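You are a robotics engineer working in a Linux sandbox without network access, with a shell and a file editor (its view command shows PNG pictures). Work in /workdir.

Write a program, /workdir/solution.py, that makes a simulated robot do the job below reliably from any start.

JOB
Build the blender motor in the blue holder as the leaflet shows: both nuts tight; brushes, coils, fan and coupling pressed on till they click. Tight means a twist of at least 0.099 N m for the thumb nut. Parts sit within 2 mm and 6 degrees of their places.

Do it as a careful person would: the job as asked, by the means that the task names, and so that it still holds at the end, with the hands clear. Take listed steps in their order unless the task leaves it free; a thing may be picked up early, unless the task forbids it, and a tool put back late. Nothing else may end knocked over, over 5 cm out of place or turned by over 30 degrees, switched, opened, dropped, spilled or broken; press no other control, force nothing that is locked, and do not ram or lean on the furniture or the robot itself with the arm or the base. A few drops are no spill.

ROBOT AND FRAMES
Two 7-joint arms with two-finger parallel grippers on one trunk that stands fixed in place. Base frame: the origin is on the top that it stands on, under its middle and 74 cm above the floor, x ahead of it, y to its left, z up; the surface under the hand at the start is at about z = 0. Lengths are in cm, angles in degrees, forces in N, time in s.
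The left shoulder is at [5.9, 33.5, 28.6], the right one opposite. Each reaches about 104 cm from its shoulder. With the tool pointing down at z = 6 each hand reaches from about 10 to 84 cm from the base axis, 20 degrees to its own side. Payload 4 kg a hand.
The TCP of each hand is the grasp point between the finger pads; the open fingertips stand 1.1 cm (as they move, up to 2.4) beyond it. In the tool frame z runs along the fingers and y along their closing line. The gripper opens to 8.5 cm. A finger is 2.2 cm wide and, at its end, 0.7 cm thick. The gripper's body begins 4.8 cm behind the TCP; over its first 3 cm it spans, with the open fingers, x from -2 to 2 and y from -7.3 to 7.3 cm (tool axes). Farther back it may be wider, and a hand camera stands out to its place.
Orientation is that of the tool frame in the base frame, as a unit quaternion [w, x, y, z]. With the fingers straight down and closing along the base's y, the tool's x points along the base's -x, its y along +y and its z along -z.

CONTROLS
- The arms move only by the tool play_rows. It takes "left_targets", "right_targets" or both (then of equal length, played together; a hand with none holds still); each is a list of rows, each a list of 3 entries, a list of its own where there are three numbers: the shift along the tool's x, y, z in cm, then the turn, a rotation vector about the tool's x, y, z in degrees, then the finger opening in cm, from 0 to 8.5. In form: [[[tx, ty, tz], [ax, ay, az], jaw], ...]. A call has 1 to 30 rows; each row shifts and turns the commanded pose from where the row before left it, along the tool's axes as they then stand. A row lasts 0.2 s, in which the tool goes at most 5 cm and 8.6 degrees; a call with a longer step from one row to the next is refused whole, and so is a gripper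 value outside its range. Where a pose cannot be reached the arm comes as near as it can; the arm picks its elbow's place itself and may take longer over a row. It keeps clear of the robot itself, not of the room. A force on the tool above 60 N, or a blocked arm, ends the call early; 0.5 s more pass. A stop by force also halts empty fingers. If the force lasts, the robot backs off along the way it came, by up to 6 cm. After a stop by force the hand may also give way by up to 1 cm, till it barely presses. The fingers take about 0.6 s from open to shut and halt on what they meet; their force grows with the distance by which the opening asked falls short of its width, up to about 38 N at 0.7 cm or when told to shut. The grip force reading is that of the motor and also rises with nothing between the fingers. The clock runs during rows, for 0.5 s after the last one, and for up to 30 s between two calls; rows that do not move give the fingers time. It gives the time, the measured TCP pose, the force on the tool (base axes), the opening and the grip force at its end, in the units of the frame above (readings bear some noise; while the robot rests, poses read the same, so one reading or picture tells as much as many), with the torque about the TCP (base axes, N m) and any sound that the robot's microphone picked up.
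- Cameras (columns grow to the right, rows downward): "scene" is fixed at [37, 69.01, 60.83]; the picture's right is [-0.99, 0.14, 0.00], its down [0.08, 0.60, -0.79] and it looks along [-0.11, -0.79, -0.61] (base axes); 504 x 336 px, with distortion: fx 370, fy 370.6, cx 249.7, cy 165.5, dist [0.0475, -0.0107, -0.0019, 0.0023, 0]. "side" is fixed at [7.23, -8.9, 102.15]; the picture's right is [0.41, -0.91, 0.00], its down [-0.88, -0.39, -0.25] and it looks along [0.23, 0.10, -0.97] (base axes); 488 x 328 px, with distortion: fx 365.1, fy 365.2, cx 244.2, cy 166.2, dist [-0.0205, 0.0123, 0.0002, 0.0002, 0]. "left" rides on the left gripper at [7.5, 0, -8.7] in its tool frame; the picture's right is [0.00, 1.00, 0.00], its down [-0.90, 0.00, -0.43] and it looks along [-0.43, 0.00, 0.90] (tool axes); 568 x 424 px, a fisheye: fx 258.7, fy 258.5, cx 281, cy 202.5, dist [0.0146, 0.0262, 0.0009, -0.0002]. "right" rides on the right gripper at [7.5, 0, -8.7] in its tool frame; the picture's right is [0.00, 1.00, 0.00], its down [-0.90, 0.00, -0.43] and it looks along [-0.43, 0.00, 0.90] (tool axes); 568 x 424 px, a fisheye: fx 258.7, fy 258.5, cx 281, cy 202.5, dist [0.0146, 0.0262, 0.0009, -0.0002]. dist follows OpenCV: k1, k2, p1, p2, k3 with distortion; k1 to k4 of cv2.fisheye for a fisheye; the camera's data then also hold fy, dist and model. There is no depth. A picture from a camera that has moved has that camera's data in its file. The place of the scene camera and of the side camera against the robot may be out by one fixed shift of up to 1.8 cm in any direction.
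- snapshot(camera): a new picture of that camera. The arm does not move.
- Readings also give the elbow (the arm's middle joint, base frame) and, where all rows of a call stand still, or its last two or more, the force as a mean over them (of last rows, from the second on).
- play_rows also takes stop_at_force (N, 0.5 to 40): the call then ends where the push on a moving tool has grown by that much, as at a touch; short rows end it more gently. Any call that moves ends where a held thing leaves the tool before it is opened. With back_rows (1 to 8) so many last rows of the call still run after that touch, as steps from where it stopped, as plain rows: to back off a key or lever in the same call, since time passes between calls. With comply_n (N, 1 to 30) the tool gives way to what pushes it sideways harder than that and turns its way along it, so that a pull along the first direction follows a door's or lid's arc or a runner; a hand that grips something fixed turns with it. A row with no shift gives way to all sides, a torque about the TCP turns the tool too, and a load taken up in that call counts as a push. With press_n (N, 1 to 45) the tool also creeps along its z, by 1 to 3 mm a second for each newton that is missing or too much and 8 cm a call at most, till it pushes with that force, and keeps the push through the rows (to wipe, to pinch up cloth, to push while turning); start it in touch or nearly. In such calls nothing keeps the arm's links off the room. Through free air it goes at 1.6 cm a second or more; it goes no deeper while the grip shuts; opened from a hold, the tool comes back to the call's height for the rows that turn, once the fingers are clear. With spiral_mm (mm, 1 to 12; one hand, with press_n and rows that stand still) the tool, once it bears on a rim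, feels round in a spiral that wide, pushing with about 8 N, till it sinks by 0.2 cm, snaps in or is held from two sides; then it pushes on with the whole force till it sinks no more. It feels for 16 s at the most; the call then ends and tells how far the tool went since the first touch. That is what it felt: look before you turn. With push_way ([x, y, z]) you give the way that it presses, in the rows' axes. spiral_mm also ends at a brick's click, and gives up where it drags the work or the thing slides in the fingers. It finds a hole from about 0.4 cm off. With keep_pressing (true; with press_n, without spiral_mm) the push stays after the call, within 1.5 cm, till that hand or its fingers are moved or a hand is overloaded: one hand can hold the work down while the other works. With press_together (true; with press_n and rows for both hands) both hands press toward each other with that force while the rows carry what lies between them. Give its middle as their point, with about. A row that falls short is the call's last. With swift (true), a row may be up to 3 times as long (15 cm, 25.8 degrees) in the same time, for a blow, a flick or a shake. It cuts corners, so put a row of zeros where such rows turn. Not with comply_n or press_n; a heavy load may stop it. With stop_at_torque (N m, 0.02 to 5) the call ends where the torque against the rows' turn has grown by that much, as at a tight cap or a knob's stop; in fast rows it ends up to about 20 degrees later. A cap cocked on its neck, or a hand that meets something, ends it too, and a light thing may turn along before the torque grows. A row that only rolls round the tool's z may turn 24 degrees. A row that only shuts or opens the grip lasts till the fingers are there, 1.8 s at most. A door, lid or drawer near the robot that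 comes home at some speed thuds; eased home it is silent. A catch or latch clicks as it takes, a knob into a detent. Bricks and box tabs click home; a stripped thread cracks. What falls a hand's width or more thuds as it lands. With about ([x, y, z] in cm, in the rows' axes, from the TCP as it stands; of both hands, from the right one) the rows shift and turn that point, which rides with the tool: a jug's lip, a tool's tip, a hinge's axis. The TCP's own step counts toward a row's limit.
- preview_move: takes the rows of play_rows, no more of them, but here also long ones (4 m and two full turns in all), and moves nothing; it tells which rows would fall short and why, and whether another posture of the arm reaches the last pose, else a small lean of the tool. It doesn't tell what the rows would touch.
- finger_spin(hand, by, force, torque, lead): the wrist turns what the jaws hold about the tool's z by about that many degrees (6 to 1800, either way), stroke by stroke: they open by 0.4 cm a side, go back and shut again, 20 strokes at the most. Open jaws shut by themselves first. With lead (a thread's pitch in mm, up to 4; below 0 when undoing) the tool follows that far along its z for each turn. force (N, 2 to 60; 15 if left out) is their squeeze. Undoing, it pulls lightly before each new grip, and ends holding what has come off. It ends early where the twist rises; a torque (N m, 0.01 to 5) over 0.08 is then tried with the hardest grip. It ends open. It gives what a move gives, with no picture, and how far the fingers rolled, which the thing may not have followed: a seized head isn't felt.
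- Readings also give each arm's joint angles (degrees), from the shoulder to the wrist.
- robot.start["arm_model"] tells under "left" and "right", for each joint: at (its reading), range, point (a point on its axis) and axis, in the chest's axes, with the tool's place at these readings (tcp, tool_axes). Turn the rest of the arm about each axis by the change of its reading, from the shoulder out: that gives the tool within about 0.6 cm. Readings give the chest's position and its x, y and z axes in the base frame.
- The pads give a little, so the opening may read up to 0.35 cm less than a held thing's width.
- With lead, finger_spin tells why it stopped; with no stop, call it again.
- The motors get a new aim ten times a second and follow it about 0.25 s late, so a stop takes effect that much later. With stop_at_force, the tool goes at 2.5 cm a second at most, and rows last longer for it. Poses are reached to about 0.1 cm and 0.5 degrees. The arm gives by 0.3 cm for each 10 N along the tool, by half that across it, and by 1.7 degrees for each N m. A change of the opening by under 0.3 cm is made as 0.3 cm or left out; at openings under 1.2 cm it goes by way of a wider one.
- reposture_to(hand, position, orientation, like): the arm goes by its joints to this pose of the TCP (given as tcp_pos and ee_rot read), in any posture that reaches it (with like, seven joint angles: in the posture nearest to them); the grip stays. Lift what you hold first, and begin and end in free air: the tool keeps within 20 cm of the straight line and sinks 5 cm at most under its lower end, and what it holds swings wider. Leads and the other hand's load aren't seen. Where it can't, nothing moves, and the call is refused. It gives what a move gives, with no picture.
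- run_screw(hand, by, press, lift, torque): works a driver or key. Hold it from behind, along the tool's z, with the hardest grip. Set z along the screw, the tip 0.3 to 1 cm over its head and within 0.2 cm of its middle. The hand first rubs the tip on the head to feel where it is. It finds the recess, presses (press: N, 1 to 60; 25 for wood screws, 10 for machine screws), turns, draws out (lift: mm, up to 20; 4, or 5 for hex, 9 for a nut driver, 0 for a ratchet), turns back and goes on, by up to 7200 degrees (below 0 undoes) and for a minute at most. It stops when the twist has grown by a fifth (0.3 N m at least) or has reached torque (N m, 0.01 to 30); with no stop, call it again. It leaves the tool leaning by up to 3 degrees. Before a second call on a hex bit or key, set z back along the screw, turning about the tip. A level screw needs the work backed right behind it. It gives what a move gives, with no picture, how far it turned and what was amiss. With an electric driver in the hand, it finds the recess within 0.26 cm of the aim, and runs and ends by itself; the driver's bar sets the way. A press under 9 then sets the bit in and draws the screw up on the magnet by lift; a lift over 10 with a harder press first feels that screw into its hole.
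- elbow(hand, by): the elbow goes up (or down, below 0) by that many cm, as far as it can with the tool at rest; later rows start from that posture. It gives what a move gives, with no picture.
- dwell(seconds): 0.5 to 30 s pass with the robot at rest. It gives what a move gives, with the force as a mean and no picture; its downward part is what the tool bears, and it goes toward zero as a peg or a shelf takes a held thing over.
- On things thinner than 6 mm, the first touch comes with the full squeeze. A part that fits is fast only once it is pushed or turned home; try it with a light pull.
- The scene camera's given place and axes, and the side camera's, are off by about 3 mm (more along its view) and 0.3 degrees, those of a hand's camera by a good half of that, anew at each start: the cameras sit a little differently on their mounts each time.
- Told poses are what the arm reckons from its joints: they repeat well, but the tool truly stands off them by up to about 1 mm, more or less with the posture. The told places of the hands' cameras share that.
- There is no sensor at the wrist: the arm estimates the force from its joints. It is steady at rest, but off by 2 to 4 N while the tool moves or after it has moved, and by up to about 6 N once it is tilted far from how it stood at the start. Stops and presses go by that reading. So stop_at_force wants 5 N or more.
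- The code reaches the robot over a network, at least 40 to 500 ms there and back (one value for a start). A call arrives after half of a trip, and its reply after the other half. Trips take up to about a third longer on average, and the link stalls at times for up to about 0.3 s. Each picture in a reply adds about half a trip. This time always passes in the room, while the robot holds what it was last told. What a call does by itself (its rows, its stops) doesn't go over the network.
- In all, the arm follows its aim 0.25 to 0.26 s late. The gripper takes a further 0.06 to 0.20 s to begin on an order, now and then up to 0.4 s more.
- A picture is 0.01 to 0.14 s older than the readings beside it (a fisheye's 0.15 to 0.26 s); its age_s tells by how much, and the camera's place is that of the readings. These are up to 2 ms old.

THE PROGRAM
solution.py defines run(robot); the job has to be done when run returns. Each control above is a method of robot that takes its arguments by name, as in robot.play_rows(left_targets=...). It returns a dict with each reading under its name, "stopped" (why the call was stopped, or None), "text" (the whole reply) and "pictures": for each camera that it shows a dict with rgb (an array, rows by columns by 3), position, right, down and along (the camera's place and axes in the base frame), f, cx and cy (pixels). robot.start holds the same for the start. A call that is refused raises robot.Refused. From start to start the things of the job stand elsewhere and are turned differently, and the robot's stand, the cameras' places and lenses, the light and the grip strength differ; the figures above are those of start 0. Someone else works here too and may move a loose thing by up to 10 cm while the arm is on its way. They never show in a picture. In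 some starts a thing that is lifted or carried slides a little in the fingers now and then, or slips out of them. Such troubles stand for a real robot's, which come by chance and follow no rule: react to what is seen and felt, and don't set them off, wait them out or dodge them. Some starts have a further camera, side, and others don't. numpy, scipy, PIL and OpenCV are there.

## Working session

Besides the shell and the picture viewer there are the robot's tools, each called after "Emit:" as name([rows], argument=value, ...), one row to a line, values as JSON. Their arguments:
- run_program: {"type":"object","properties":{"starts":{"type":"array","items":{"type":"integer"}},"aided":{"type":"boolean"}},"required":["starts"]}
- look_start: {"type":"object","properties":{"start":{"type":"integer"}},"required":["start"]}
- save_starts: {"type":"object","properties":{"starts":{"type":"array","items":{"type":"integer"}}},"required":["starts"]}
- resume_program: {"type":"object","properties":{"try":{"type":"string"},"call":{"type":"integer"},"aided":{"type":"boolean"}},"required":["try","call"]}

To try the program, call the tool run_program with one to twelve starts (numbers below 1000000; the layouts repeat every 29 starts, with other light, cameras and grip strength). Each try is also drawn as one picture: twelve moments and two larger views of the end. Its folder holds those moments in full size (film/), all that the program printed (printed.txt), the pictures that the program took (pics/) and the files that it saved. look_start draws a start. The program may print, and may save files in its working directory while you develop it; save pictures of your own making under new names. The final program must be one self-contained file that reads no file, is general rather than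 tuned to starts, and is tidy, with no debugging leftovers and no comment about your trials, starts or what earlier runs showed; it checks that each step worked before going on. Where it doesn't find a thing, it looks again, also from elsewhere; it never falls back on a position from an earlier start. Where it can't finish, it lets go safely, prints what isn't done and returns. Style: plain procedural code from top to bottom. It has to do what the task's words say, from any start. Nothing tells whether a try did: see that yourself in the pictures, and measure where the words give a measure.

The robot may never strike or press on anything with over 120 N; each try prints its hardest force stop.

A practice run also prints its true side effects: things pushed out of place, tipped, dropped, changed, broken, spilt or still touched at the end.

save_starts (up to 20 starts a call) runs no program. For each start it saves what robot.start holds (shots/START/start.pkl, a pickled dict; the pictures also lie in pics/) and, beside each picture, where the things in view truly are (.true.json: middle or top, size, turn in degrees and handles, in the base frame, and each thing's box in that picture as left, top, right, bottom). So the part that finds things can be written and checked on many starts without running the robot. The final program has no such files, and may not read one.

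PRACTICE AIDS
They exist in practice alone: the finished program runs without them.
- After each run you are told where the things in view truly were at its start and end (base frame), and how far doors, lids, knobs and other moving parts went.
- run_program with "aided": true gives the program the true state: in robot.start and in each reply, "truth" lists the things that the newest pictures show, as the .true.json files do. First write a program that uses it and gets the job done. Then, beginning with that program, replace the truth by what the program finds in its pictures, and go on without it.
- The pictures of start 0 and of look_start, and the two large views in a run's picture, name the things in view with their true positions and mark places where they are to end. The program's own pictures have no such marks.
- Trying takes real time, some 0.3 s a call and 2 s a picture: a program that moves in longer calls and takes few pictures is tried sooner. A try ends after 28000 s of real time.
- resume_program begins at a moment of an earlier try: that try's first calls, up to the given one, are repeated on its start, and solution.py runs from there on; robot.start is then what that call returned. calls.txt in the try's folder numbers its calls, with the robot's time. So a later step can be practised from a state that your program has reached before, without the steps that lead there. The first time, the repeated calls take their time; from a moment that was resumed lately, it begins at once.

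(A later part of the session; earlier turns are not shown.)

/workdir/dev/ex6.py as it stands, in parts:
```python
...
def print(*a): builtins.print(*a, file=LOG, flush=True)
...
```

View /tmp/v.png

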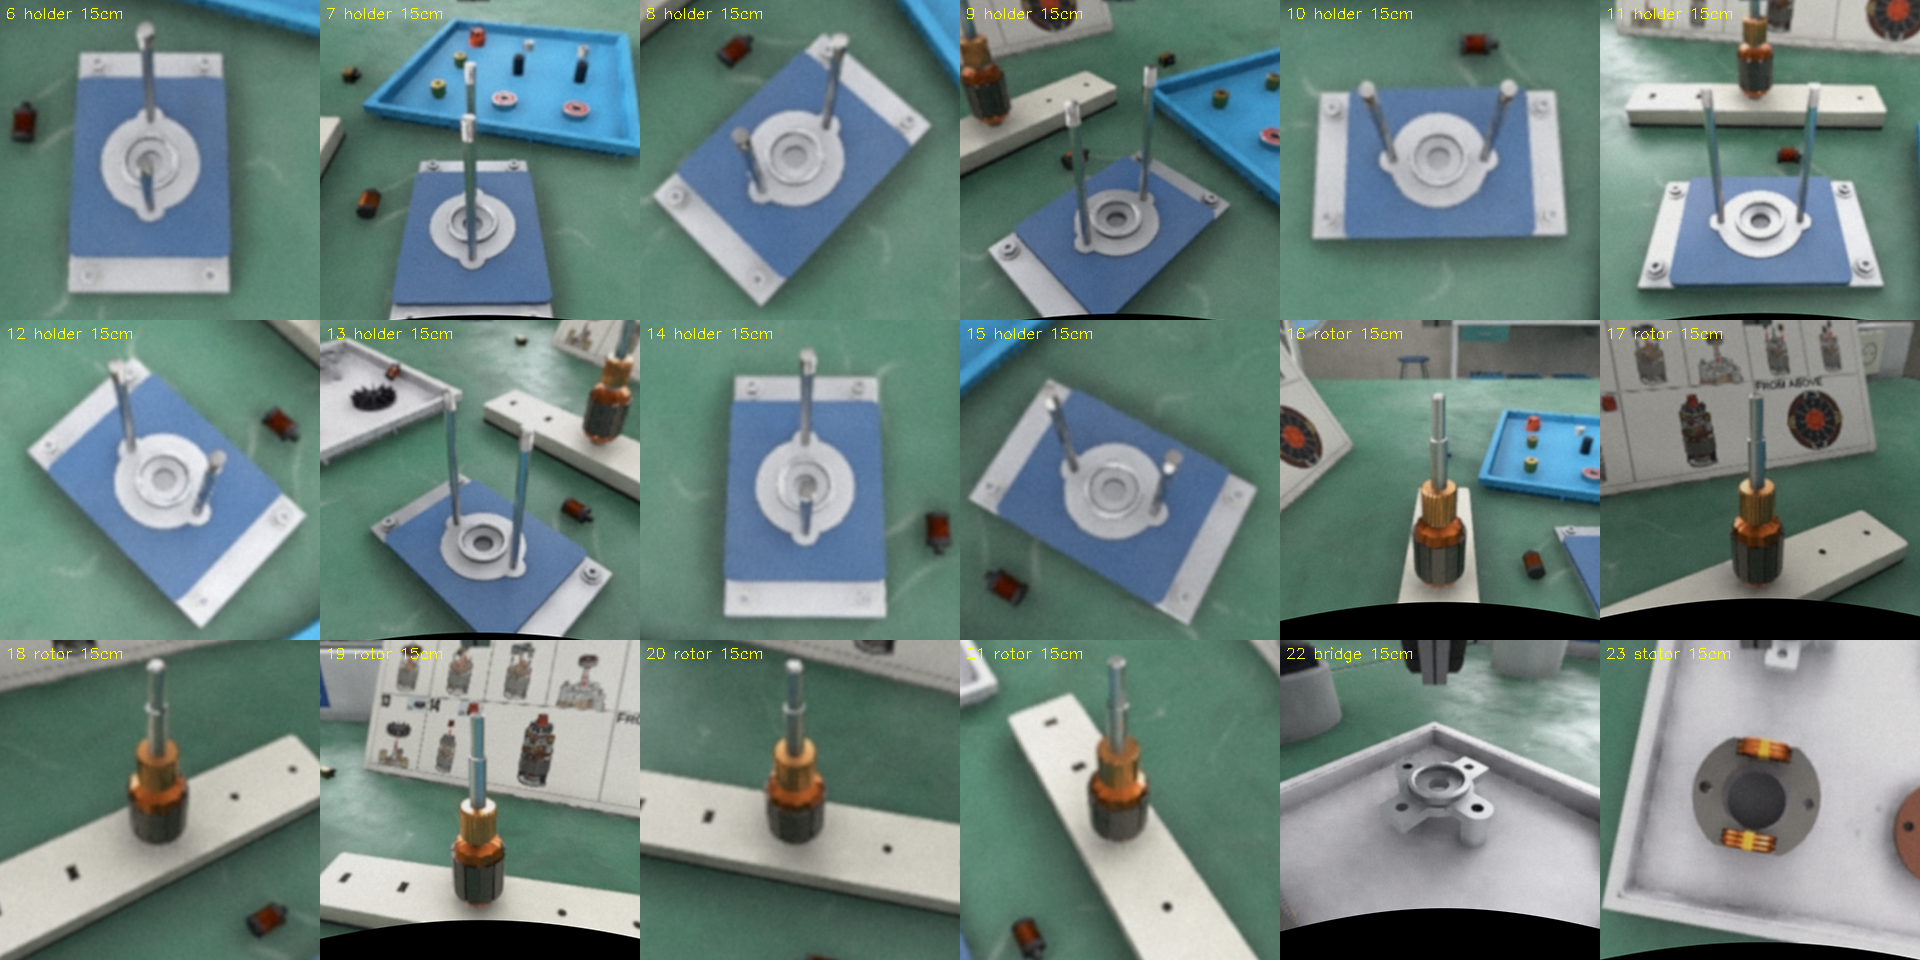

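```bash
cd /workdir; ls -la dev; wc -l dev/*.py; cat dev/m1_geom.py dev/m2_shapes.py dev/m3_parts.py
```

```text
total 96
drwxr-xr-x 2 agent agent  4096 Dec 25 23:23 .
drwxr-xr-x 7 agent agent  4096 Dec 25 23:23 ..
-rw-r--r-- 1 agent agent 15399 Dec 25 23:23 all.py
-rw-r--r-- 1 agent agent  1669 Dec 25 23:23 dbg.py
-rw-r--r-- 1 agent agent  1045 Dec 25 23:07 ex1.py
-rw-r--r-- 1 agent agent  1744 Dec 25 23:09 ex2.py
-rw-r--r-- 1 agent agent  2058 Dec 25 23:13 ex3.py
-rw-r--r-- 1 agent agent  1821 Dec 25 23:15 ex4.py
-rw-r--r-- 1 agent agent  3297 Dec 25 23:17 ex5.py
-rw-r--r-- 1 agent agent  2730 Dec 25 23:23 ex6.py
-rw-r--r-- 1 agent agent  2460 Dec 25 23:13 kin0.py
-rw-r--r-- 1 agent agent   708 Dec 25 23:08 leaf.py
-rw-r--r-- 1 agent agent  4133 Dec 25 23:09 lib0.py
-rw-r--r-- 1 agent agent  2552 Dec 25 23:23 m1_geom.py
-rw-r--r-- 1 agent agent  5520 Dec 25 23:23 m2_shapes.py
-rw-r--r-- 1 agent agent   486 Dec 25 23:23 m3_parts.py
-rw-r--r-- 1 agent agent  5172 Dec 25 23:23 m4_fit.py
-rw-r--r-- 1 agent agent   529 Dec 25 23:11 v.py
  313 dev/all.py
   25 dev/dbg.py
   26 dev/ex1.py
   37 dev/ex2.py
   40 dev/ex3.py
   28 dev/ex4.py
   56 dev/ex5.py
   45 dev/ex6.py
   42 dev/kin0.py
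   15 dev/leaf.py
   93 dev/lib0.py
   83 dev/m1_geom.py
  101 dev/m2_shapes.py
    8 dev/m3_parts.py
   96 dev/m4_fit.py
   10 dev/v.py
 1018 total
"""Builds the blender motor in the blue holder, in the order of the leaflet.

Lengths are in cm, angles in degrees, poses are 4 x 4 matrices in the base frame.
"""
import cv2
import numpy as np
from scipy.spatial.transform import Rotation

# ---------------------------------------------------------------- poses and cameras

X, Y, Z = np.eye(3)


def frame(position=(0, 0, 0), axes=np.eye(3)):
    pose = np.eye(4)
    pose[:3, :3], pose[:3, 3] = axes, position
    return pose


def turn(axis, degrees):
    return frame(axes=Rotation.from_rotvec(np.radians(degrees) * np.asarray(axis, float)).as_matrix())


def shift(x=0.0, y=0.0, z=0.0):
    return frame((x, y, z))


def inverse(pose):
    return frame(-pose[:3, :3].T @ pose[:3, 3], pose[:3, :3].T)


def apply(pose, points):
    return np.asarray(points) @ pose[:3, :3].T + pose[:3, 3]


def unit(vectors):
    return vectors / (np.linalg.norm(vectors, axis=-1, keepdims=True) + 1e-12)


def wrap(degrees, period=360):
    return (degrees + period / 2) % period - period / 2


def heading(vector):
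    return np.degrees(np.arctan2(vector[1], vector[0]))


def angle(a, b):
    return np.degrees(np.arccos(np.clip(a @ b, -1, 1)))


def rotation_between(a, b):
    """The rotation vector, in degrees and in a's axes, that turns pose a into pose b."""
    return np.degrees(Rotation.from_matrix(a[:3, :3].T @ b[:3, :3]).as_rotvec())


def distance(a, b):
    return np.linalg.norm(a[:3, 3] - b[:3, 3])


def camera_pose(picture):
    axes = np.array([picture['right'], picture['down'], picture['along']], float).T
    return frame(picture['position'], Rotation.from_matrix(axes).as_matrix())


def project(view, points):
    """Pixels of base-frame points in a hand camera's picture."""
    local = apply(inverse(view['pose']), points)
    off_axis = np.hypot(local[..., 0], local[..., 1]) + 1e-9
    t = np.minimum(np.arctan2(off_axis, local[..., 2]), 1.6)
    k = view['dist']
    scale = t * (1 + t ** 2 * (k[0] + t ** 2 * (k[1] + t ** 2 * (k[2] + t ** 2 * k[3])))) / off_axis
    return local[..., :2] * scale[..., None] * view['focal'] + view['centre']


def sample(image, pixels):
    """The image's values at fractional pixels."""
    flat = pixels.reshape(-1, 2).astype(np.float32)
    grid = np.concatenate([flat, np.zeros((-len(flat) % 256 + 256, 2), np.float32)]).reshape(-1, 256, 2)
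    values = cv2.remap(image, grid, None, cv2.INTER_CUBIC, borderMode=cv2.BORDER_REPLICATE)
    return values.reshape((-1,) + image.shape[2:])[:len(flat)].reshape(pixels.shape[:-1] + image.shape[2:])


# ---------------------------------------------------------------- shapes
# A shape is a set of upright prisms with rounded-rectangle outlines. Prisms of HOLE are cut out of the others.
# A prism that is not sharp only stands in for something rounder: its edges are not looked for in pictures.

HOLE, DARK, BRASS, COPPER, RED, ORANGE, BROWN, IRON, STEEL, WHITE, CREAM, BLUE, SKY, MAT = range(14)


def box(half_x, half_y, bottom, top, material, x=0.0, y=0.0, yaw=0.0, radius=0.0, sharp=True):
    return [[x, y, half_x, half_y, radius, bottom, top, np.radians(yaw), material, sharp]]


def disc(radius, bottom, top, material, x=0.0, y=0.0, sharp=True):
    return box(radius, radius, bottom, top, material, x, y, 0.0, radius, sharp)


def both(prisms):
    """The prisms and their twins half a turn round the z axis."""
    return prisms + [[-p[0], -p[1]] + p[2:] for p in prisms]


def prism_depths(prisms, points):
    """Signed distances of points from each prism."""
    x, y, half_x, half_y, radius, bottom, top, yaw = prisms[:, :8].T
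    points = np.asarray(points, np.float32)
    dx, dy = points[..., 0, None] - x, points[..., 1, None] - y
    if yaw.any():
        dx, dy = dx * np.cos(yaw) + dy * np.sin(yaw), dy * np.cos(yaw) - dx * np.sin(yaw)
    dx, dy = np.abs(dx) - (half_x - radius), np.abs(dy) - (half_y - radius)
    side = np.sqrt(np.maximum(dx, 0) ** 2 + np.maximum(dy, 0) ** 2) + np.minimum(np.maximum(dx, dy), 0) - radius
    dz = np.abs(points[..., 2, None] - (bottom + top) / 2) - (top - bottom) / 2
    return np.sqrt(np.maximum(side, 0) ** 2 + np.maximum(dz, 0) ** 2) + np.minimum(np.maximum(side, dz), 0)


def gap(shape, points):
    """Signed distance of points, in the shape's own frame, from its surface."""
    result = prism_depths(shape['solids'], points).min(-1)
    if len(shape['holes']):
        result = np.maximum(result, -prism_depths(shape['holes'], points).min(-1))
    return result


def material_at(shape, points, slack=0.0):
    """The material at points; where prisms overlap the last one counts."""
    within = prism_depths(shape['solids'], points) < slack
    last = within.shape[-1] - 1 - within[..., ::-1].argmax(-1)
    return np.where(gap(shape, points) < slack, shape['solids'][last, 8], HOLE).astype(int)


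def outline(prism, spacing):
    """Points round a prism's outline, their outward normals, and which of them lie on a bend."""
    x, y, half_x, half_y, radius, _, _, yaw = prism[:8]
    corners = np.array([[1, 1], [-1, 1], [-1, -1], [1, -1], [1, 1]]) * [half_x - radius, half_y - radius]
    points, angles, bends = [], [], []
    for k in range(4):
        count = max(6, int(radius * np.pi / 2 / spacing)) if radius else 1
        arc = (k + (np.arange(count) + 0.5) / count) * np.pi / 2
        points.append(corners[k] + radius * np.stack([np.cos(arc), np.sin(arc)], 1))
        count_side = int(np.ceil(np.linalg.norm(corners[k + 1] - corners[k]) / spacing - 1e-3))
        side = np.full(count_side, (k + 1) * np.pi / 2)
        along = (np.arange(count_side)[:, None] + 0.5) / max(count_side, 1)
        points.append(corners[k] + along * (corners[k + 1] - corners[k]) + radius * np.stack([np.cos(side), np.sin(side)], 1))
        angles += [arc, side]
        bends += [np.full(count, np.pi / 4 / count if radius else np.pi), np.zeros(count_side)]
    points, angles = np.concatenate(points), np.concatenate(angles) + yaw
    points = apply(shift(x, y) @ turn(Z, np.degrees(yaw)), np.column_stack([points, np.zeros(len(points))]))
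    return points, np.stack([np.cos(angles), np.sin(angles), 0 * angles], 1), np.concatenate(bends)


def make_shape(prisms, spacing=0.12):
    """A shape with points along its edges: rows of point, tangent, normal, and how far off profile it may be seen."""
    prisms = np.array(prisms, np.float32)
    shape = {'solids': prisms[prisms[:, 8] != HOLE], 'holes': prisms[prisms[:, 8] == HOLE]}
    edges, skin = [], []
    for prism in prisms.astype(float):
        points, normals, bends = outline(prism, spacing)
        bottom, top = prism[5:7]
        rounded = bends < 1
        for z in (bottom, top):
            rim, out = points[rounded] + z * Z, normals[rounded]
            around = np.stack([material_at(shape, rim + 0.02 * (a * out + b * Z)) for a, b in ((1, 1), (1, -1), (-1, -1), (-1, 1))], 1)
            filled = (around > 0).sum(1)
            seam = (filled > 1) & (filled < 4) & (around.max(1) != np.where(around > 0, around, 99).min(1))
            keep = ((filled == 1) | seam) & bool(prism[9])
            edges.append(np.column_stack([rim, np.cross(Z, out), out, np.full(len(rim), 1.0)])[keep])
            skin.append(rim[filled == 1])
        if prism[8] == HOLE:
            continue
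        count = max(1, int((top - bottom) / spacing))
        for z in bottom + (top - bottom) * (np.arange(count) + 0.5) / count:
            wall = points + z * Z
            bare = (gap(shape, wall + 0.03 * normals) > 0.015) & (gap(shape, wall - 0.03 * normals) < 0)
            keep = bare & (bends > 0) & bool(prism[9])
            edges.append(np.column_stack([wall, np.tile(Z, (len(wall), 1)), normals, np.sin(np.minimum(bends, np.pi / 2))])[keep])
            skin.append(wall[bare])
    shape['edges'], shape['skin'] = np.concatenate(edges), np.concatenate(skin)
    low, high = shape['skin'].min(0), shape['skin'].max(0)
    shape['middle'], shape['half'] = (low + high) / 2, (high - low) / 2
    shape['reach'] = np.linalg.norm(shape['skin'] - shape['middle'], axis=1).max()
    return shape


STUD = 2.3          # the studs stand this far either side of the motor's axis, along its x
SLOT = 1.85         # the brushes' slots, along its y
SOCKET = 2.2        # the coils' holes, along its y

SHAPES = {
    'bearing': make_shape(disc(1.07, 0, 0.75, STEEL) + disc(0.9, 0, 0.75, RED) + disc(0.58, 0, 0.75, STEEL) + disc(0.43, -1, 2, HOLE)),
    'long spacer': make_shape(disc(0.55, 0, 2.0, DARK) + disc(0.3, -1, 3, HOLE) + disc(0.3, 1.99, 2.0, HOLE) + disc(0.3, 0, 0.01, HOLE)),
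}
```

```bash
cd /workdir; cat dev/m4_fit.py dev/dbg.py dev/lib0.py dev/kin0.py dev/v.py
```

```text
# ---------------------------------------------------------------- fitting a shape's edges to pictures

STEPS = np.concatenate([np.arange(0.06, 0.6, 0.09), np.geomspace(0.6, 12, 26)])


def middle(thing):
    return apply(thing['pose'], thing['shape']['middle'])


def hidden(points, eye, things):
    """Which points lie behind one of the things, seen from eye."""
    result = np.zeros(len(points), bool)
    rays = unit(eye - points)
    for thing in things:
        shape, offset = thing['shape'], middle(thing) - points
        along = np.maximum((offset * rays).sum(1), 0)
        near = ~result & (np.linalg.norm(offset - along[:, None] * rays, axis=1) < shape['reach'])
        if near.any():
            start = np.maximum(along[near] - shape['reach'], 0)[:, None]
            steps = STEPS[STEPS < 2 * shape['reach'] + 0.3]
            steps = np.where(start > 0, start + np.linspace(0, 2 * shape['reach'], len(steps)), steps)
            line = points[near, None] + steps[..., None] * rays[near, None]
            result[near] = (gap(shape, apply(inverse(thing['pose']), line)) < -0.012).any(1)
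    return result


def in_picture(view, points):
    pixels = project(view, points)
    height, width = view['image'].shape[:2]
    inside = (pixels > 4).all(-1) & (pixels < [width - 5, height - 5]).all(-1)
    return inside & (np.linalg.norm(pixels - view['centre'], axis=-1) < 1.05 * view['focal'][0])


def visible_edges(shape, pose, view, others):
    """The shape's edge points that the view shows."""
    eye = view['pose'][:3, 3]
    edges = shape['edges']
    facing = (unit(apply(inverse(pose), eye) - edges[:, :3]) * edges[:, 6:9]).sum(1)
    edges = edges[np.abs(facing) <= edges[:, 9]]
    points = apply(pose, edges[:, :3])
    keep = in_picture(view, points) & (np.abs((unit(eye - points) * (edges[:, 3:6] @ pose[:3, :3].T)).sum(1)) < 0.95)
    keep[keep] = ~hidden(points[keep], eye, [{'shape': shape, 'pose': pose}] + others + view['hand'])
    return edges[keep]


def edge_offsets(view, points, tangents, reach):
    """Looks across each projected edge for a step in the picture: pixels, normals, the step's offset and its strength."""
    pixels = project(view, points)
    along = unit(project(view, points + 0.02 * tangents) - pixels)
    across = along[:, ::-1] * [1, -1]
    offsets = np.arange(-reach - 1, reach + 1.01, 0.5)
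    lines = pixels[:, None, None] + offsets[:, None, None] * across[:, None, None] + np.array([-0.8, 0, 0.8])[:, None] * along[:, None, None]
    profile = sample(view['image'], lines).mean(2)
    slope = np.linalg.norm(profile[:, 2:] - profile[:, :-2], axis=-1)
    before, here, after = slope[:, :-2], slope[:, 1:-1], slope[:, 2:]
    merit = np.where((here >= before) & (here > after), np.sqrt(here) * np.exp(-(offsets[2:-2] / reach) ** 2), 0)
    pick = np.arange(len(points)), merit.argmax(1)
    bend = np.minimum(before[pick] - 2 * here[pick] + after[pick], -1e-6)
    offset = offsets[2:-2][pick[1]] + np.clip(0.25 * (before[pick] - after[pick]) / bend, -0.25, 0.25)
    strength = np.where(merit[pick] > 0, here[pick] ** 2 / (here[pick] ** 2 + 0.025 ** 2), 0)
    return pixels, across, offset, strength


def fit(shape, pose, views, slack, others=(), reaches=(3, 2, 1.5, 1.5), axes=np.eye(3)):
    """Moves the shape till its edges lie on those in the views. Returns the pose and the share of edges that match.

    slack tells how far it is expected to be off: along the given axes, then round them.
    """
    slack = np.concatenate([slack[:3], np.radians(slack[3:])])
    pivot, start = apply(pose, shape['middle']), pose
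    total, seen, quality = np.zeros(6), None, 0.0
    for index, reach in enumerate(reaches):
        if index in (0, 2):
            seen = [(view, visible_edges(shape, pose, view, list(others))) for view in views]
            seen = [(view, edges) for view, edges in seen if len(edges) > 8]
            if not seen:
                return start, 0.0
        slopes, offsets, strengths = [], [], []
        for view, edges in seen:
            points = apply(pose, edges[:, :3])
            pixels, across, offset, strength = edge_offsets(view, points, edges[:, 3:6] @ pose[:3, :3].T, reach)
            gradient = np.stack([((project(view, points + 1e-3 * axis) - pixels) * across).sum(1) for axis in axes.T], 1) * 1e3
            slopes.append(np.hstack([gradient, np.cross((points - pivot) @ axes, gradient)]))
            offsets.append(offset)
            strengths.append(strength)
        slopes, offsets, strengths = np.concatenate(slopes), np.concatenate(offsets), np.concatenate(strengths)
        step = np.zeros(6)
        for scale in (0.6 * reach, 0.4 * reach, 0.3 * reach, 0.3 * reach):
            weights = 1.5 * strengths / (1 + ((offsets - slopes @ step) / scale) ** 2) ** 2
            step = np.linalg.solve(slopes.T * weights @ slopes + np.diag(slack ** -2), slopes.T * weights @ offsets - total / slack ** 2)
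        quality = np.mean(strengths * np.exp(-((offsets - slopes @ step) / 0.8) ** 2))
        total += step
        pose = frame(pivot + axes @ total[:3]) @ turn(axes @ total[3:], np.degrees(1)) @ frame(-pivot) @ start
    return pose, quality


import pickle, numpy as np, cv2, sys, json, glob
np.set_printoptions(precision=3, suppress=True, linewidth=170)
def mkview(pic, fix=None):
    return {'image': pic['rgb'].astype(np.float32)/255, 'pose': camera_pose(pic) if fix is None else camera_pose(pic) @ fix, 'focal': np.array([pic['f'], pic['fy']]), 'centre': np.array([pic['cx'], pic['cy']]), 'dist': pic['dist'], 'hand': []}
def overlay(view, things, P=None, size=None, n=400, others=(), gamma=0.8, text=''):
    if P is None: P = middle(things[0])
    if size is None: size = 2.5 * things[0]['shape']['reach']
    c = view['pose'][:3, 3]; d = unit(P - c)
    r = unit(np.cross(view['pose'][:3, 1], d)); dn = np.cross(d, r)
    if dn[2] > 0.05: r, dn = -r, -dn
    g = (np.arange(n) - (n - 1) / 2) / n * size
    im = sample(view['image'], project(view, P + g[None, :, None] * r + g[:, None, None] * dn))
    im = (np.clip(im, 0, 1)[:, :, ::-1] ** gamma * 255).astype(np.uint8).copy()
    D = np.linalg.norm(P - c)
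    for t in things:
        e = visible_edges(t['shape'], t['pose'], view, list(others) + [u for u in things if u is not t])
        q = apply(t['pose'], e[:, :3]) - c; q = q * (D / (q @ d))[:, None]
        for a, b in zip(q @ r, q @ dn):
            cv2.circle(im, (int(round((a / size * n + (n - 1) / 2) * 16)), int(round((b / size * n + (n - 1) / 2) * 16))), 14, (255, 0, 255), -1, cv2.LINE_AA, 4)
    cv2.putText(im, text, (3, 14), 0, 0.45, (0, 255, 255), 1, cv2.LINE_AA)
    return im
def sheet(ims, cols, fn='/tmp/v.png'):
    ims = list(ims)
    while len(ims) % cols: ims.append(ims[0] * 0)
    cv2.imwrite(fn, np.vstack([np.hstack(ims[i:i + cols]) for i in range(0, len(ims), cols)]))
import numpy as np, cv2, time, pickle
from scipy.spatial.transform import Rotation as Rot

def quat_R(q):
    return Rot.from_quat([q[1], q[2], q[3], q[0]]).as_matrix()

def R_quat(R):
    q = Rot.from_matrix(R).as_quat()
    return [float(q[3]), float(q[0]), float(q[1]), float(q[2])]

def rot(axis, deg):
    a = np.array(axis, float)
    return Rot.from_rotvec(a / np.linalg.norm(a) * np.radians(deg)).as_matrix()

DOWN = np.diag([-1., 1., -1.])
def down(yaw):
    return rot([0, 0, 1], yaw) @ DOWN

def rays(cam, uv):
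    uv = np.asarray(uv, float).reshape(-1, 1, 2)
    K = np.array([[cam['f'], 0, cam['cx']], [0, cam['fy'], cam['cy']], [0, 0, 1.]])
    D = np.array(cam['dist'], float)
    n = (cv2.fisheye.undistortPoints(uv, K, D) if cam['model'] == 'fisheye' else cv2.undistortPoints(uv, K, D)).reshape(-1, 2)
    d = n[:, :1] * np.array(cam['right']) + n[:, 1:] * np.array(cam['down']) + np.array(cam['along'])
    return d / np.linalg.norm(d, axis=1, keepdims=True)

def on_plane(cam, uv, z):
    d = rays(cam, uv); p = np.array(cam['position'])
    return p + d * ((z - p[2]) / d[:, 2:3])

def project(cam, P):
    P = np.asarray(P, float)
    Q = (P - np.array(cam['position'])) @ np.array([cam['right'], cam['down'], cam['along']]).T
    x, y, z = Q[..., 0], Q[..., 1], Q[..., 2]
    k = cam['dist']
    if cam['model'] == 'fisheye':
        r = np.hypot(x, y) + 1e-12
        t = np.arctan2(r, z); t2 = t * t
        s = t * (1 + t2 * (k[0] + t2 * (k[1] + t2 * (k[2] + t2 * k[3])))) / r
        u, v = x * s, y * s
    else:
        z = np.maximum(z, 1e-3)
        x, y = x / z, y / z
        r2 = np.minimum(x * x + y * y, 2.0)
        s = 1 + r2 * (k[0] + r2 * (k[1] + r2 * k[4]))
        u = x * s + 2 * k[2] * x * y + k[3] * (r2 + 2 * x * x)
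        v = y * s + k[2] * (r2 + 2 * y * y) + 2 * k[3] * x * y
    return np.stack([cam['f'] * u + cam['cx'], cam['fy'] * v + cam['cy']], -1)

S = {}
def pose(hand):
    r = S['r']
    return np.array(r[hand + '_tcp_pos']), quat_R(r[hand + '_ee_rot'])

def rows_to(p0, R0, p1, R1, jaw, step=4.5, turn=8.0):
    w = Rot.from_matrix(R0.T @ R1).as_rotvec()
    n = max(1, int(np.ceil(max(np.linalg.norm(p1 - p0) / step, np.degrees(np.linalg.norm(w)) / turn))))
    rows = []
    for i in range(n):
        R = R0 @ Rot.from_rotvec(w * i / n).as_matrix()
        rows.append([(R.T @ (p1 - p0) / n).tolist(), np.degrees(w / n).tolist(), jaw])
    return rows

def move(robot, hand, p, R, jaw, step=4.5, **kw):
    p0, R0 = pose(hand)
    rows = rows_to(p0, R0, np.array(p, float), R, jaw, step)
    for i in range(0, len(rows), 30):
        S['r'] = robot.play_rows(**{hand + '_targets': rows[i:i + 30]}, **kw)
        if S['r']['stopped']:
            print('stopped', S['r']['stopped']); break
    p2, R2 = pose(hand)
    print('move', hand, np.round(p, 2), 'err', np.round(p2 - p, 2), np.round(np.degrees(Rot.from_matrix(R2 @ R.T).as_rotvec()), 1), S['r'][hand + '_joint angles'], 't', S['r']['clock'], list(S['r'].get('pictures', {})))
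    return S['r']

CAM_T = np.array([7.5, 0, -8.7])
CAM_R = rot([0, 1, 0], -25.45) @ np.array([[0, -1, 0], [1, 0, 0], [0, 0, 1.]])

def view_pose(target, az, el, dist, off=15.0):
    """tool pose so the camera looks at target along azimuth az, el below horizontal; target appears off degrees above the picture's middle"""
    d = rot([0, 0, 1], az) @ np.array([np.cos(np.radians(el)), 0, -np.sin(np.radians(el))])
    pitch = 90 - (el - off + 25.45)
    R = rot([0, 0, 1], az) @ rot([0, 1, 0], -pitch) @ DOWN
    return np.array(target) - d * dist - R @ CAM_T, R

def crop(cam, P, size=6.0, n=400, up=None):
    """virtual pinhole view centred on P, upright"""
    c = np.array(cam['position']); P = np.array(P, float)
    d = P - c; d /= np.linalg.norm(d)
    r = np.cross(d, [0, 0, 1.]) if abs(d[2]) < 0.995 else -np.array(cam['right'])
    r -= d * (r @ d); r /= np.linalg.norm(r); dn = np.cross(d, r)
    g = (np.arange(n) - (n - 1) / 2) / n * size
    uv = project(cam, P + g[None, :, None] * r + g[:, None, None] * dn).astype(np.float32)
    return cv2.remap(cam['rgb'], uv[..., 0], uv[..., 1], cv2.INTER_CUBIC)[:, :, ::-1].copy()
L1, L2, L3 = 42.08, 31.44, 30.95
LIM = np.array([[-175, 175], [-126, 126], [-175, 175], [2, 145], [-175, 175], [-117, 117], [-175, 175]], float)
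SIGN = {'left': np.array([-1, 1, 1, 1, 1, 1, 1.]), 'right': np.array([1, 1, -1, 1, -1, 1, -1.])}
SHOULDER = {'left': np.array([6, 33, 28.57]), 'right': np.array([6, -33, 28.57])}
FLIP = np.diag([-1., -1., 1.])
def wrap(a): return (a + 180) % 360 - 180
def zyz(M):
    return np.degrees(np.stack([np.arctan2(M[:, 1, 2], M[:, 0, 2]), np.arccos(np.clip(M[:, 2, 2], -1, 1)), np.arctan2(M[:, 2, 1], -M[:, 2, 0])], 1))
def postures(hand, p, R, swivel=np.arange(-80, 81, 8.) + 1):
    s = SHOULDER[hand]; w = p - L3 * R[:, 2]; D = np.linalg.norm(w - s)
    if not 24 < D < L1 + L2 - 0.3: return np.zeros((0, 7)), np.zeros(0)
    d = (w - s) / D; a = (D * D + L1 * L1 - L2 * L2) / (2 * D)
    u = np.array([0, 0, 1.]) - d[2] * d; u /= np.linalg.norm(u)
    t = np.radians(swivel)[:, None]
    e = a * d + np.sqrt(L1 * L1 - a * a) * (np.cos(t) * u + np.sin(t) * np.cross(d, u))
    e1 = e / L1; e2 = (w - s - e) / L2
    n = np.cross(e1, e2); n /= np.linalg.norm(n, axis=1, keepdims=True)
    up = zyz(np.stack([np.cross(n, e1), n, e1], 2))
    wr = zyz(np.stack([np.cross(n, e2), n, e2], 1) @ R @ FLIP)
    q4 = np.degrees(np.arccos((e1 * e2).sum(1)))[:, None]
    other = lambda q: q * [1, -1, 1] + [180, 0, 180]
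    q = np.vstack([np.hstack([x, q4, y]) for x in (up, other(up)) for y in (wr, other(wr))])
    return wrap(q * SIGN[hand]), np.tile(swivel, 4)
def best(hand, p, R):
    q, sw = postures(hand, np.array(p, float), R)
    if not len(q): return None
    m = np.minimum(q - LIM[:, 0], LIM[:, 1] - q)
    c = (np.maximum(0, 30 - m) ** 2).sum(1) + 1e6 * (m.min(1) < 1) + 0.3 * sw ** 2 + 0.02 * (q[:, [0, 2, 4]] ** 2).sum(1)
    i = c.argmin()
    return q[i] if c[i] < 1e6 else None
def repose(robot, hand, p, R):
    q = best(hand, p, R)
    t0 = S['r']['clock']
    if q is None:
        print('no posture', p); return False
    try:
        S['r'] = robot.reposture_to(hand=hand, position=[float(x) for x in p], orientation=R_quat(R), like=q.tolist())
    except robot.Refused as e:
        print('refused', e); return False
    p2, R2 = pose(hand)
    print('repose', hand, np.round(p, 1), 'err', np.round(p2 - p, 2), np.round(np.degrees(Rot.from_matrix(R2 @ R.T).as_rotvec()), 1), np.round(q), np.round(S['r'][hand + '_joint angles']), 'dt', round(S['r']['clock'] - t0, 1), S['r']['stopped'])
    return True
from lib0 import *
import sys
sh=pickle.load(open(sys.argv[1],'rb'))
idx=eval(sys.argv[2]); size=eval(sys.argv[3]); cols=int(sys.argv[4]); n=int(sys.argv[5]) if len(sys.argv)>5 else 480
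ims=[]
for k,i in enumerate(idx):
    sz=size[k] if isinstance(size,list) else size
    im=crop(sh[i][1],sh[i][3],sz,n); cv2.putText(im,f'{i} {sh[i][0]} {sz}cm',(5,18),0,0.5,(0,255,255),1); ims.append(im)
while len(ims)%cols: ims.append(ims[0]*0)
cv2.imwrite('/tmp/v.png',np.vstack([np.hstack(ims[i:i+cols]) for i in range(0,len(ims),cols)]))
```

View /workdir/start0/pics/000_scene.png

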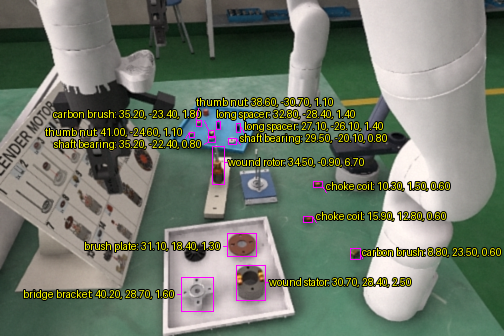

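```bash
cd /workdir; ls; ls runs; ls shots/1 shots/1/pics; python3 - <<'E'
import json
d=json.load(open('shots/1/pics/000_side.true.json'))
print(type(d))
for t in (d if isinstance(d,list) else d.get('things',d)): print(t)
E
cat dev/ex6.py
```

```text
dev
pics
runs
shots
solution.py
start0
003_start26
004_start26
005_start26
006_start19
007_start19
008_start19
008_start24
009_start11
shots/1:
pics
start.pkl

shots/1/pics:
000_left.json
000_left.png
000_left.true.json
000_right.json
000_right.png
000_right.true.json
000_scene.json
000_scene.png
000_scene.true.json
000_side.json
000_side.png
000_side.true.json
<class 'dict'>
{'name': 'wound stator', 'centre': [85.0, 11.4, 2.5], 'size': [5.6, 4.8, 4.2], 'yaw': 162.0, 'tilt': 0, 'foot_top_z': [0.4, 4.6], 'box': [189, 101, 207, 120]}
{'name': 'wound rotor', 'centre': [51.2, -9.5, 6.7], 'size': [2.9, 2.9, 12.0], 'yaw': 177.0, 'tilt': 0, 'foot_top_z': [0.7, 12.7], 'box': [314, 136, 326, 155]}
{'name': 'brush plate', 'centre': [75.5, 14.5, 1.3], 'size': [5.7, 5.7, 0.4], 'yaw': 162.0, 'tilt': 0, 'foot_top_z': [1.1, 1.5]}
{'name': 'bridge bracket', 'centre': [82.1, 2.3, 1.6], 'size': [5.8, 5.6, 2.3], 'yaw': 162.0, 'tilt': 0, 'foot_top_z': [0.4, 2.7], 'box': [218, 95, 236, 112]}
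{'name': 'shaft bearing', 'centre': [25.6, 13.8, 0.8], 'size': [2.1, 2.1, 0.8], 'yaw': -157.0, 'tilt': 0, 'foot_top_z': [0.4, 1.2], 'box': [311, 264, 320, 273]}
{'name': 'long spacer', 'centre': [19.7, 11.2, 1.4], 'size': [1.1, 1.1, 2.0], 'yaw': -157.0, 'tilt': 0, 'foot_top_z': [0.4, 2.4], 'box': [335, 278, 341, 283]}
{'name': 'short spacer', 'centre': [13.7, 8.6, 0.9], 'size': [1.1, 1.1, 1.0], 'yaw': -157.0, 'tilt': 0, 'foot_top_z': [0.4, 1.4]}
{'name': 'shaft bearing', 'centre': [28.1, 8.1, 0.8], 'size': [2.1, 2.1, 0.8], 'yaw': -157.0, 'tilt': 0, 'foot_top_z': [0.4, 1.2], 'box': [321, 245, 329, 253]}
{'name': 'long spacer', 'centre': [22.2, 5.5, 1.4], 'size': [1.1, 1.1, 2.0], 'yaw': -157.0, 'tilt': 0, 'foot_top_z': [0.4, 2.4], 'box': [344, 258, 350, 263]}
{'name': 'short spacer', 'centre': [16.2, 2.9, 0.9], 'size': [1.1, 1.1, 1.0], 'yaw': -157.0, 'tilt': 0, 'foot_top_z': [0.4, 1.4], 'box': [365, 270, 371, 275]}
{'name': 'thumb nut', 'centre': [30.6, 2.4, 1.1], 'size': [1.3, 1.3, 1.4], 'yaw': -157.0, 'tilt': 0, 'foot_top_z': [0.4, 1.8], 'box': [332, 227, 338, 233]}
{'name': 'carbon brush', 'centre': [46.2, -15.3, 0.6], 'size': [1.2, 1.7, 1.6], 'yaw': -144.0, 'tilt': 90, 'foot_top_z': [0.0, 1.2], 'box': [338, 151, 345, 158]}
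{'name': 'choke coil', 'centre': [74.8, -7.9, 0.6], 'size': [1.2, 1.2, 2.1], 'yaw': 101.0, 'tilt': 90, 'foot_top_z': [0.0, 1.2], 'box': [263, 100, 269, 106]}
{'name': 'thumb nut', 'centre': [24.6, -0.2, 1.1], 'size': [1.3, 1.3, 1.4], 'yaw': -157.0, 'tilt': 0, 'foot_top_z': [0.4, 1.8], 'box': [352, 238, 359, 243]}
{'name': 'carbon brush', 'centre': [40.3, -4.1, 0.6], 'size': [1.2, 1.7, 1.6], 'yaw': -163.0, 'tilt': 90, 'foot_top_z': [0.0, 1.2], 'box': [324, 187, 331, 194]}
{'name': 'choke coil', 'centre': [60.7, 1.6, 0.6], 'size': [1.2, 1.2, 2.1], 'yaw': -99.0, 'tilt': 90, 'foot_top_z': [0.0, 1.2], 'box': [266, 149, 273, 155]}
import builtins
LOG = open('log.txt', 'w')
def print(*a): builtins.print(*a, file=LOG, flush=True)
def run(robot):
    S['r'] = robot.start
    T = robot.start['truth']
    shots = []
    def find(n, k=0): return np.array([t for t in T if t['name'] == n][k]['centre'])
    H = 'right'
    for h in ('left', 'right'):
        p, R = pose(h); move(robot, h, [p[0], p[1], 42], R, 8.5)
    repose(robot, 'left', np.array([22, 42, 60.]), down(60))
    def snap(tag, P):
        r = robot.snapshot(camera=H); shots.append((tag, r['pictures'][H], pose(H), np.array(P), S['r'][H + '_gripper_width']))
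    repose(robot, H, np.array([45, -25, 25.]), down(0))
    for w in (8.5, 6, 4, 2, 1.2, 0):
        S['r'] = robot.play_rows(**{H + '_targets': [[[0, 0, 0], [0, 0, 0], w]] * 3}); snap('fingers', pose(H)[0])
    def look(tag, P, az, el, dist, off, zmin):
        p, R = view_pose(P, az, el, dist, off)
        if (p + 2.5 * R[:, 2])[2] < zmin or best(H, p, R) is None or best(H, p + [0, 0, 10], R) is None:
            print('skip', tag, az, el); return
        p0, R0 = pose(H)
        if p0[2] < 22: move(robot, H, [p0[0], p0[1], 22], R0, 0)
        if not repose(robot, H, np.array([p[0], p[1], max(p[2], 22)]), R): return
        if p[2] < 22: move(robot, H, p, R, 0, stop_at_force=None) if False else move(robot, H, p, R, 0)
        snap(tag, P)
    c = robot.start['pictures']['side']
    hold = on_plane(c, [[1701 - 1464, 839 - 656]], 1.0)[0]
    print('holder', hold)
    for az in (0, 45, 90, 135, 180, -60):
        look('holder', hold + [0, 0, 1], az, 75, 22, 20, 11)
        look('holder', hold + [0, 0, 5], az, 40, 16, 20, 11)
    for az in (0, 60, 100, 150):
        look('rotor', find('wound rotor') + [0, 0, 2], az, 30, 14, 22, 10.5)
        look('rotor', find('wound rotor') + [0, 0, -2], az, 55, 22, 15, 13)
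    b, s, pl = find('bridge bracket'), find('wound stator'), find('brush plate')
    for tag, P in (('bridge', b), ('stator', s), ('plate', pl), ('fan', (b + pl - s) * [1, 1, 0] + [0, 0, 1])):
        for az, el in ((100, 85), (90, 50), (180, 55), (135, 40)):
            look(tag, P, az, el, 15 if el > 60 else 11.5, 20, 5.5)
    for tag, P in (('blue1', (find('shaft bearing', 0) + find('long spacer', 1)) / 2), ('blue2', (find('short spacer', 0) + find('long spacer', 1)) / 2), ('blue3', find('thumb nut', 1)),
                   ('brush', find('carbon brush', 0)), ('brush', find('carbon brush', 1)), ('choke', find('choke coil', 0)), ('choke', find('choke coil', 1))):
        if P[1] > 15: continue
        for az, el in ((20, 75), (20, 45), (75, 45), (-35, 45)):
            look(tag, P, az, el, 13.5 if el > 60 else 9, 20, 3.2 if tag != 'choke' else 4.5)
    pickle.dump(shots, open('shots.pkl', 'wb'))
```

```bash
cd /workdir/dev; python3 v.py ../runs/009_start11/shots.pkl "[6,7,8,9,11,13]" 14 3 520
```

```text
(no output)
```

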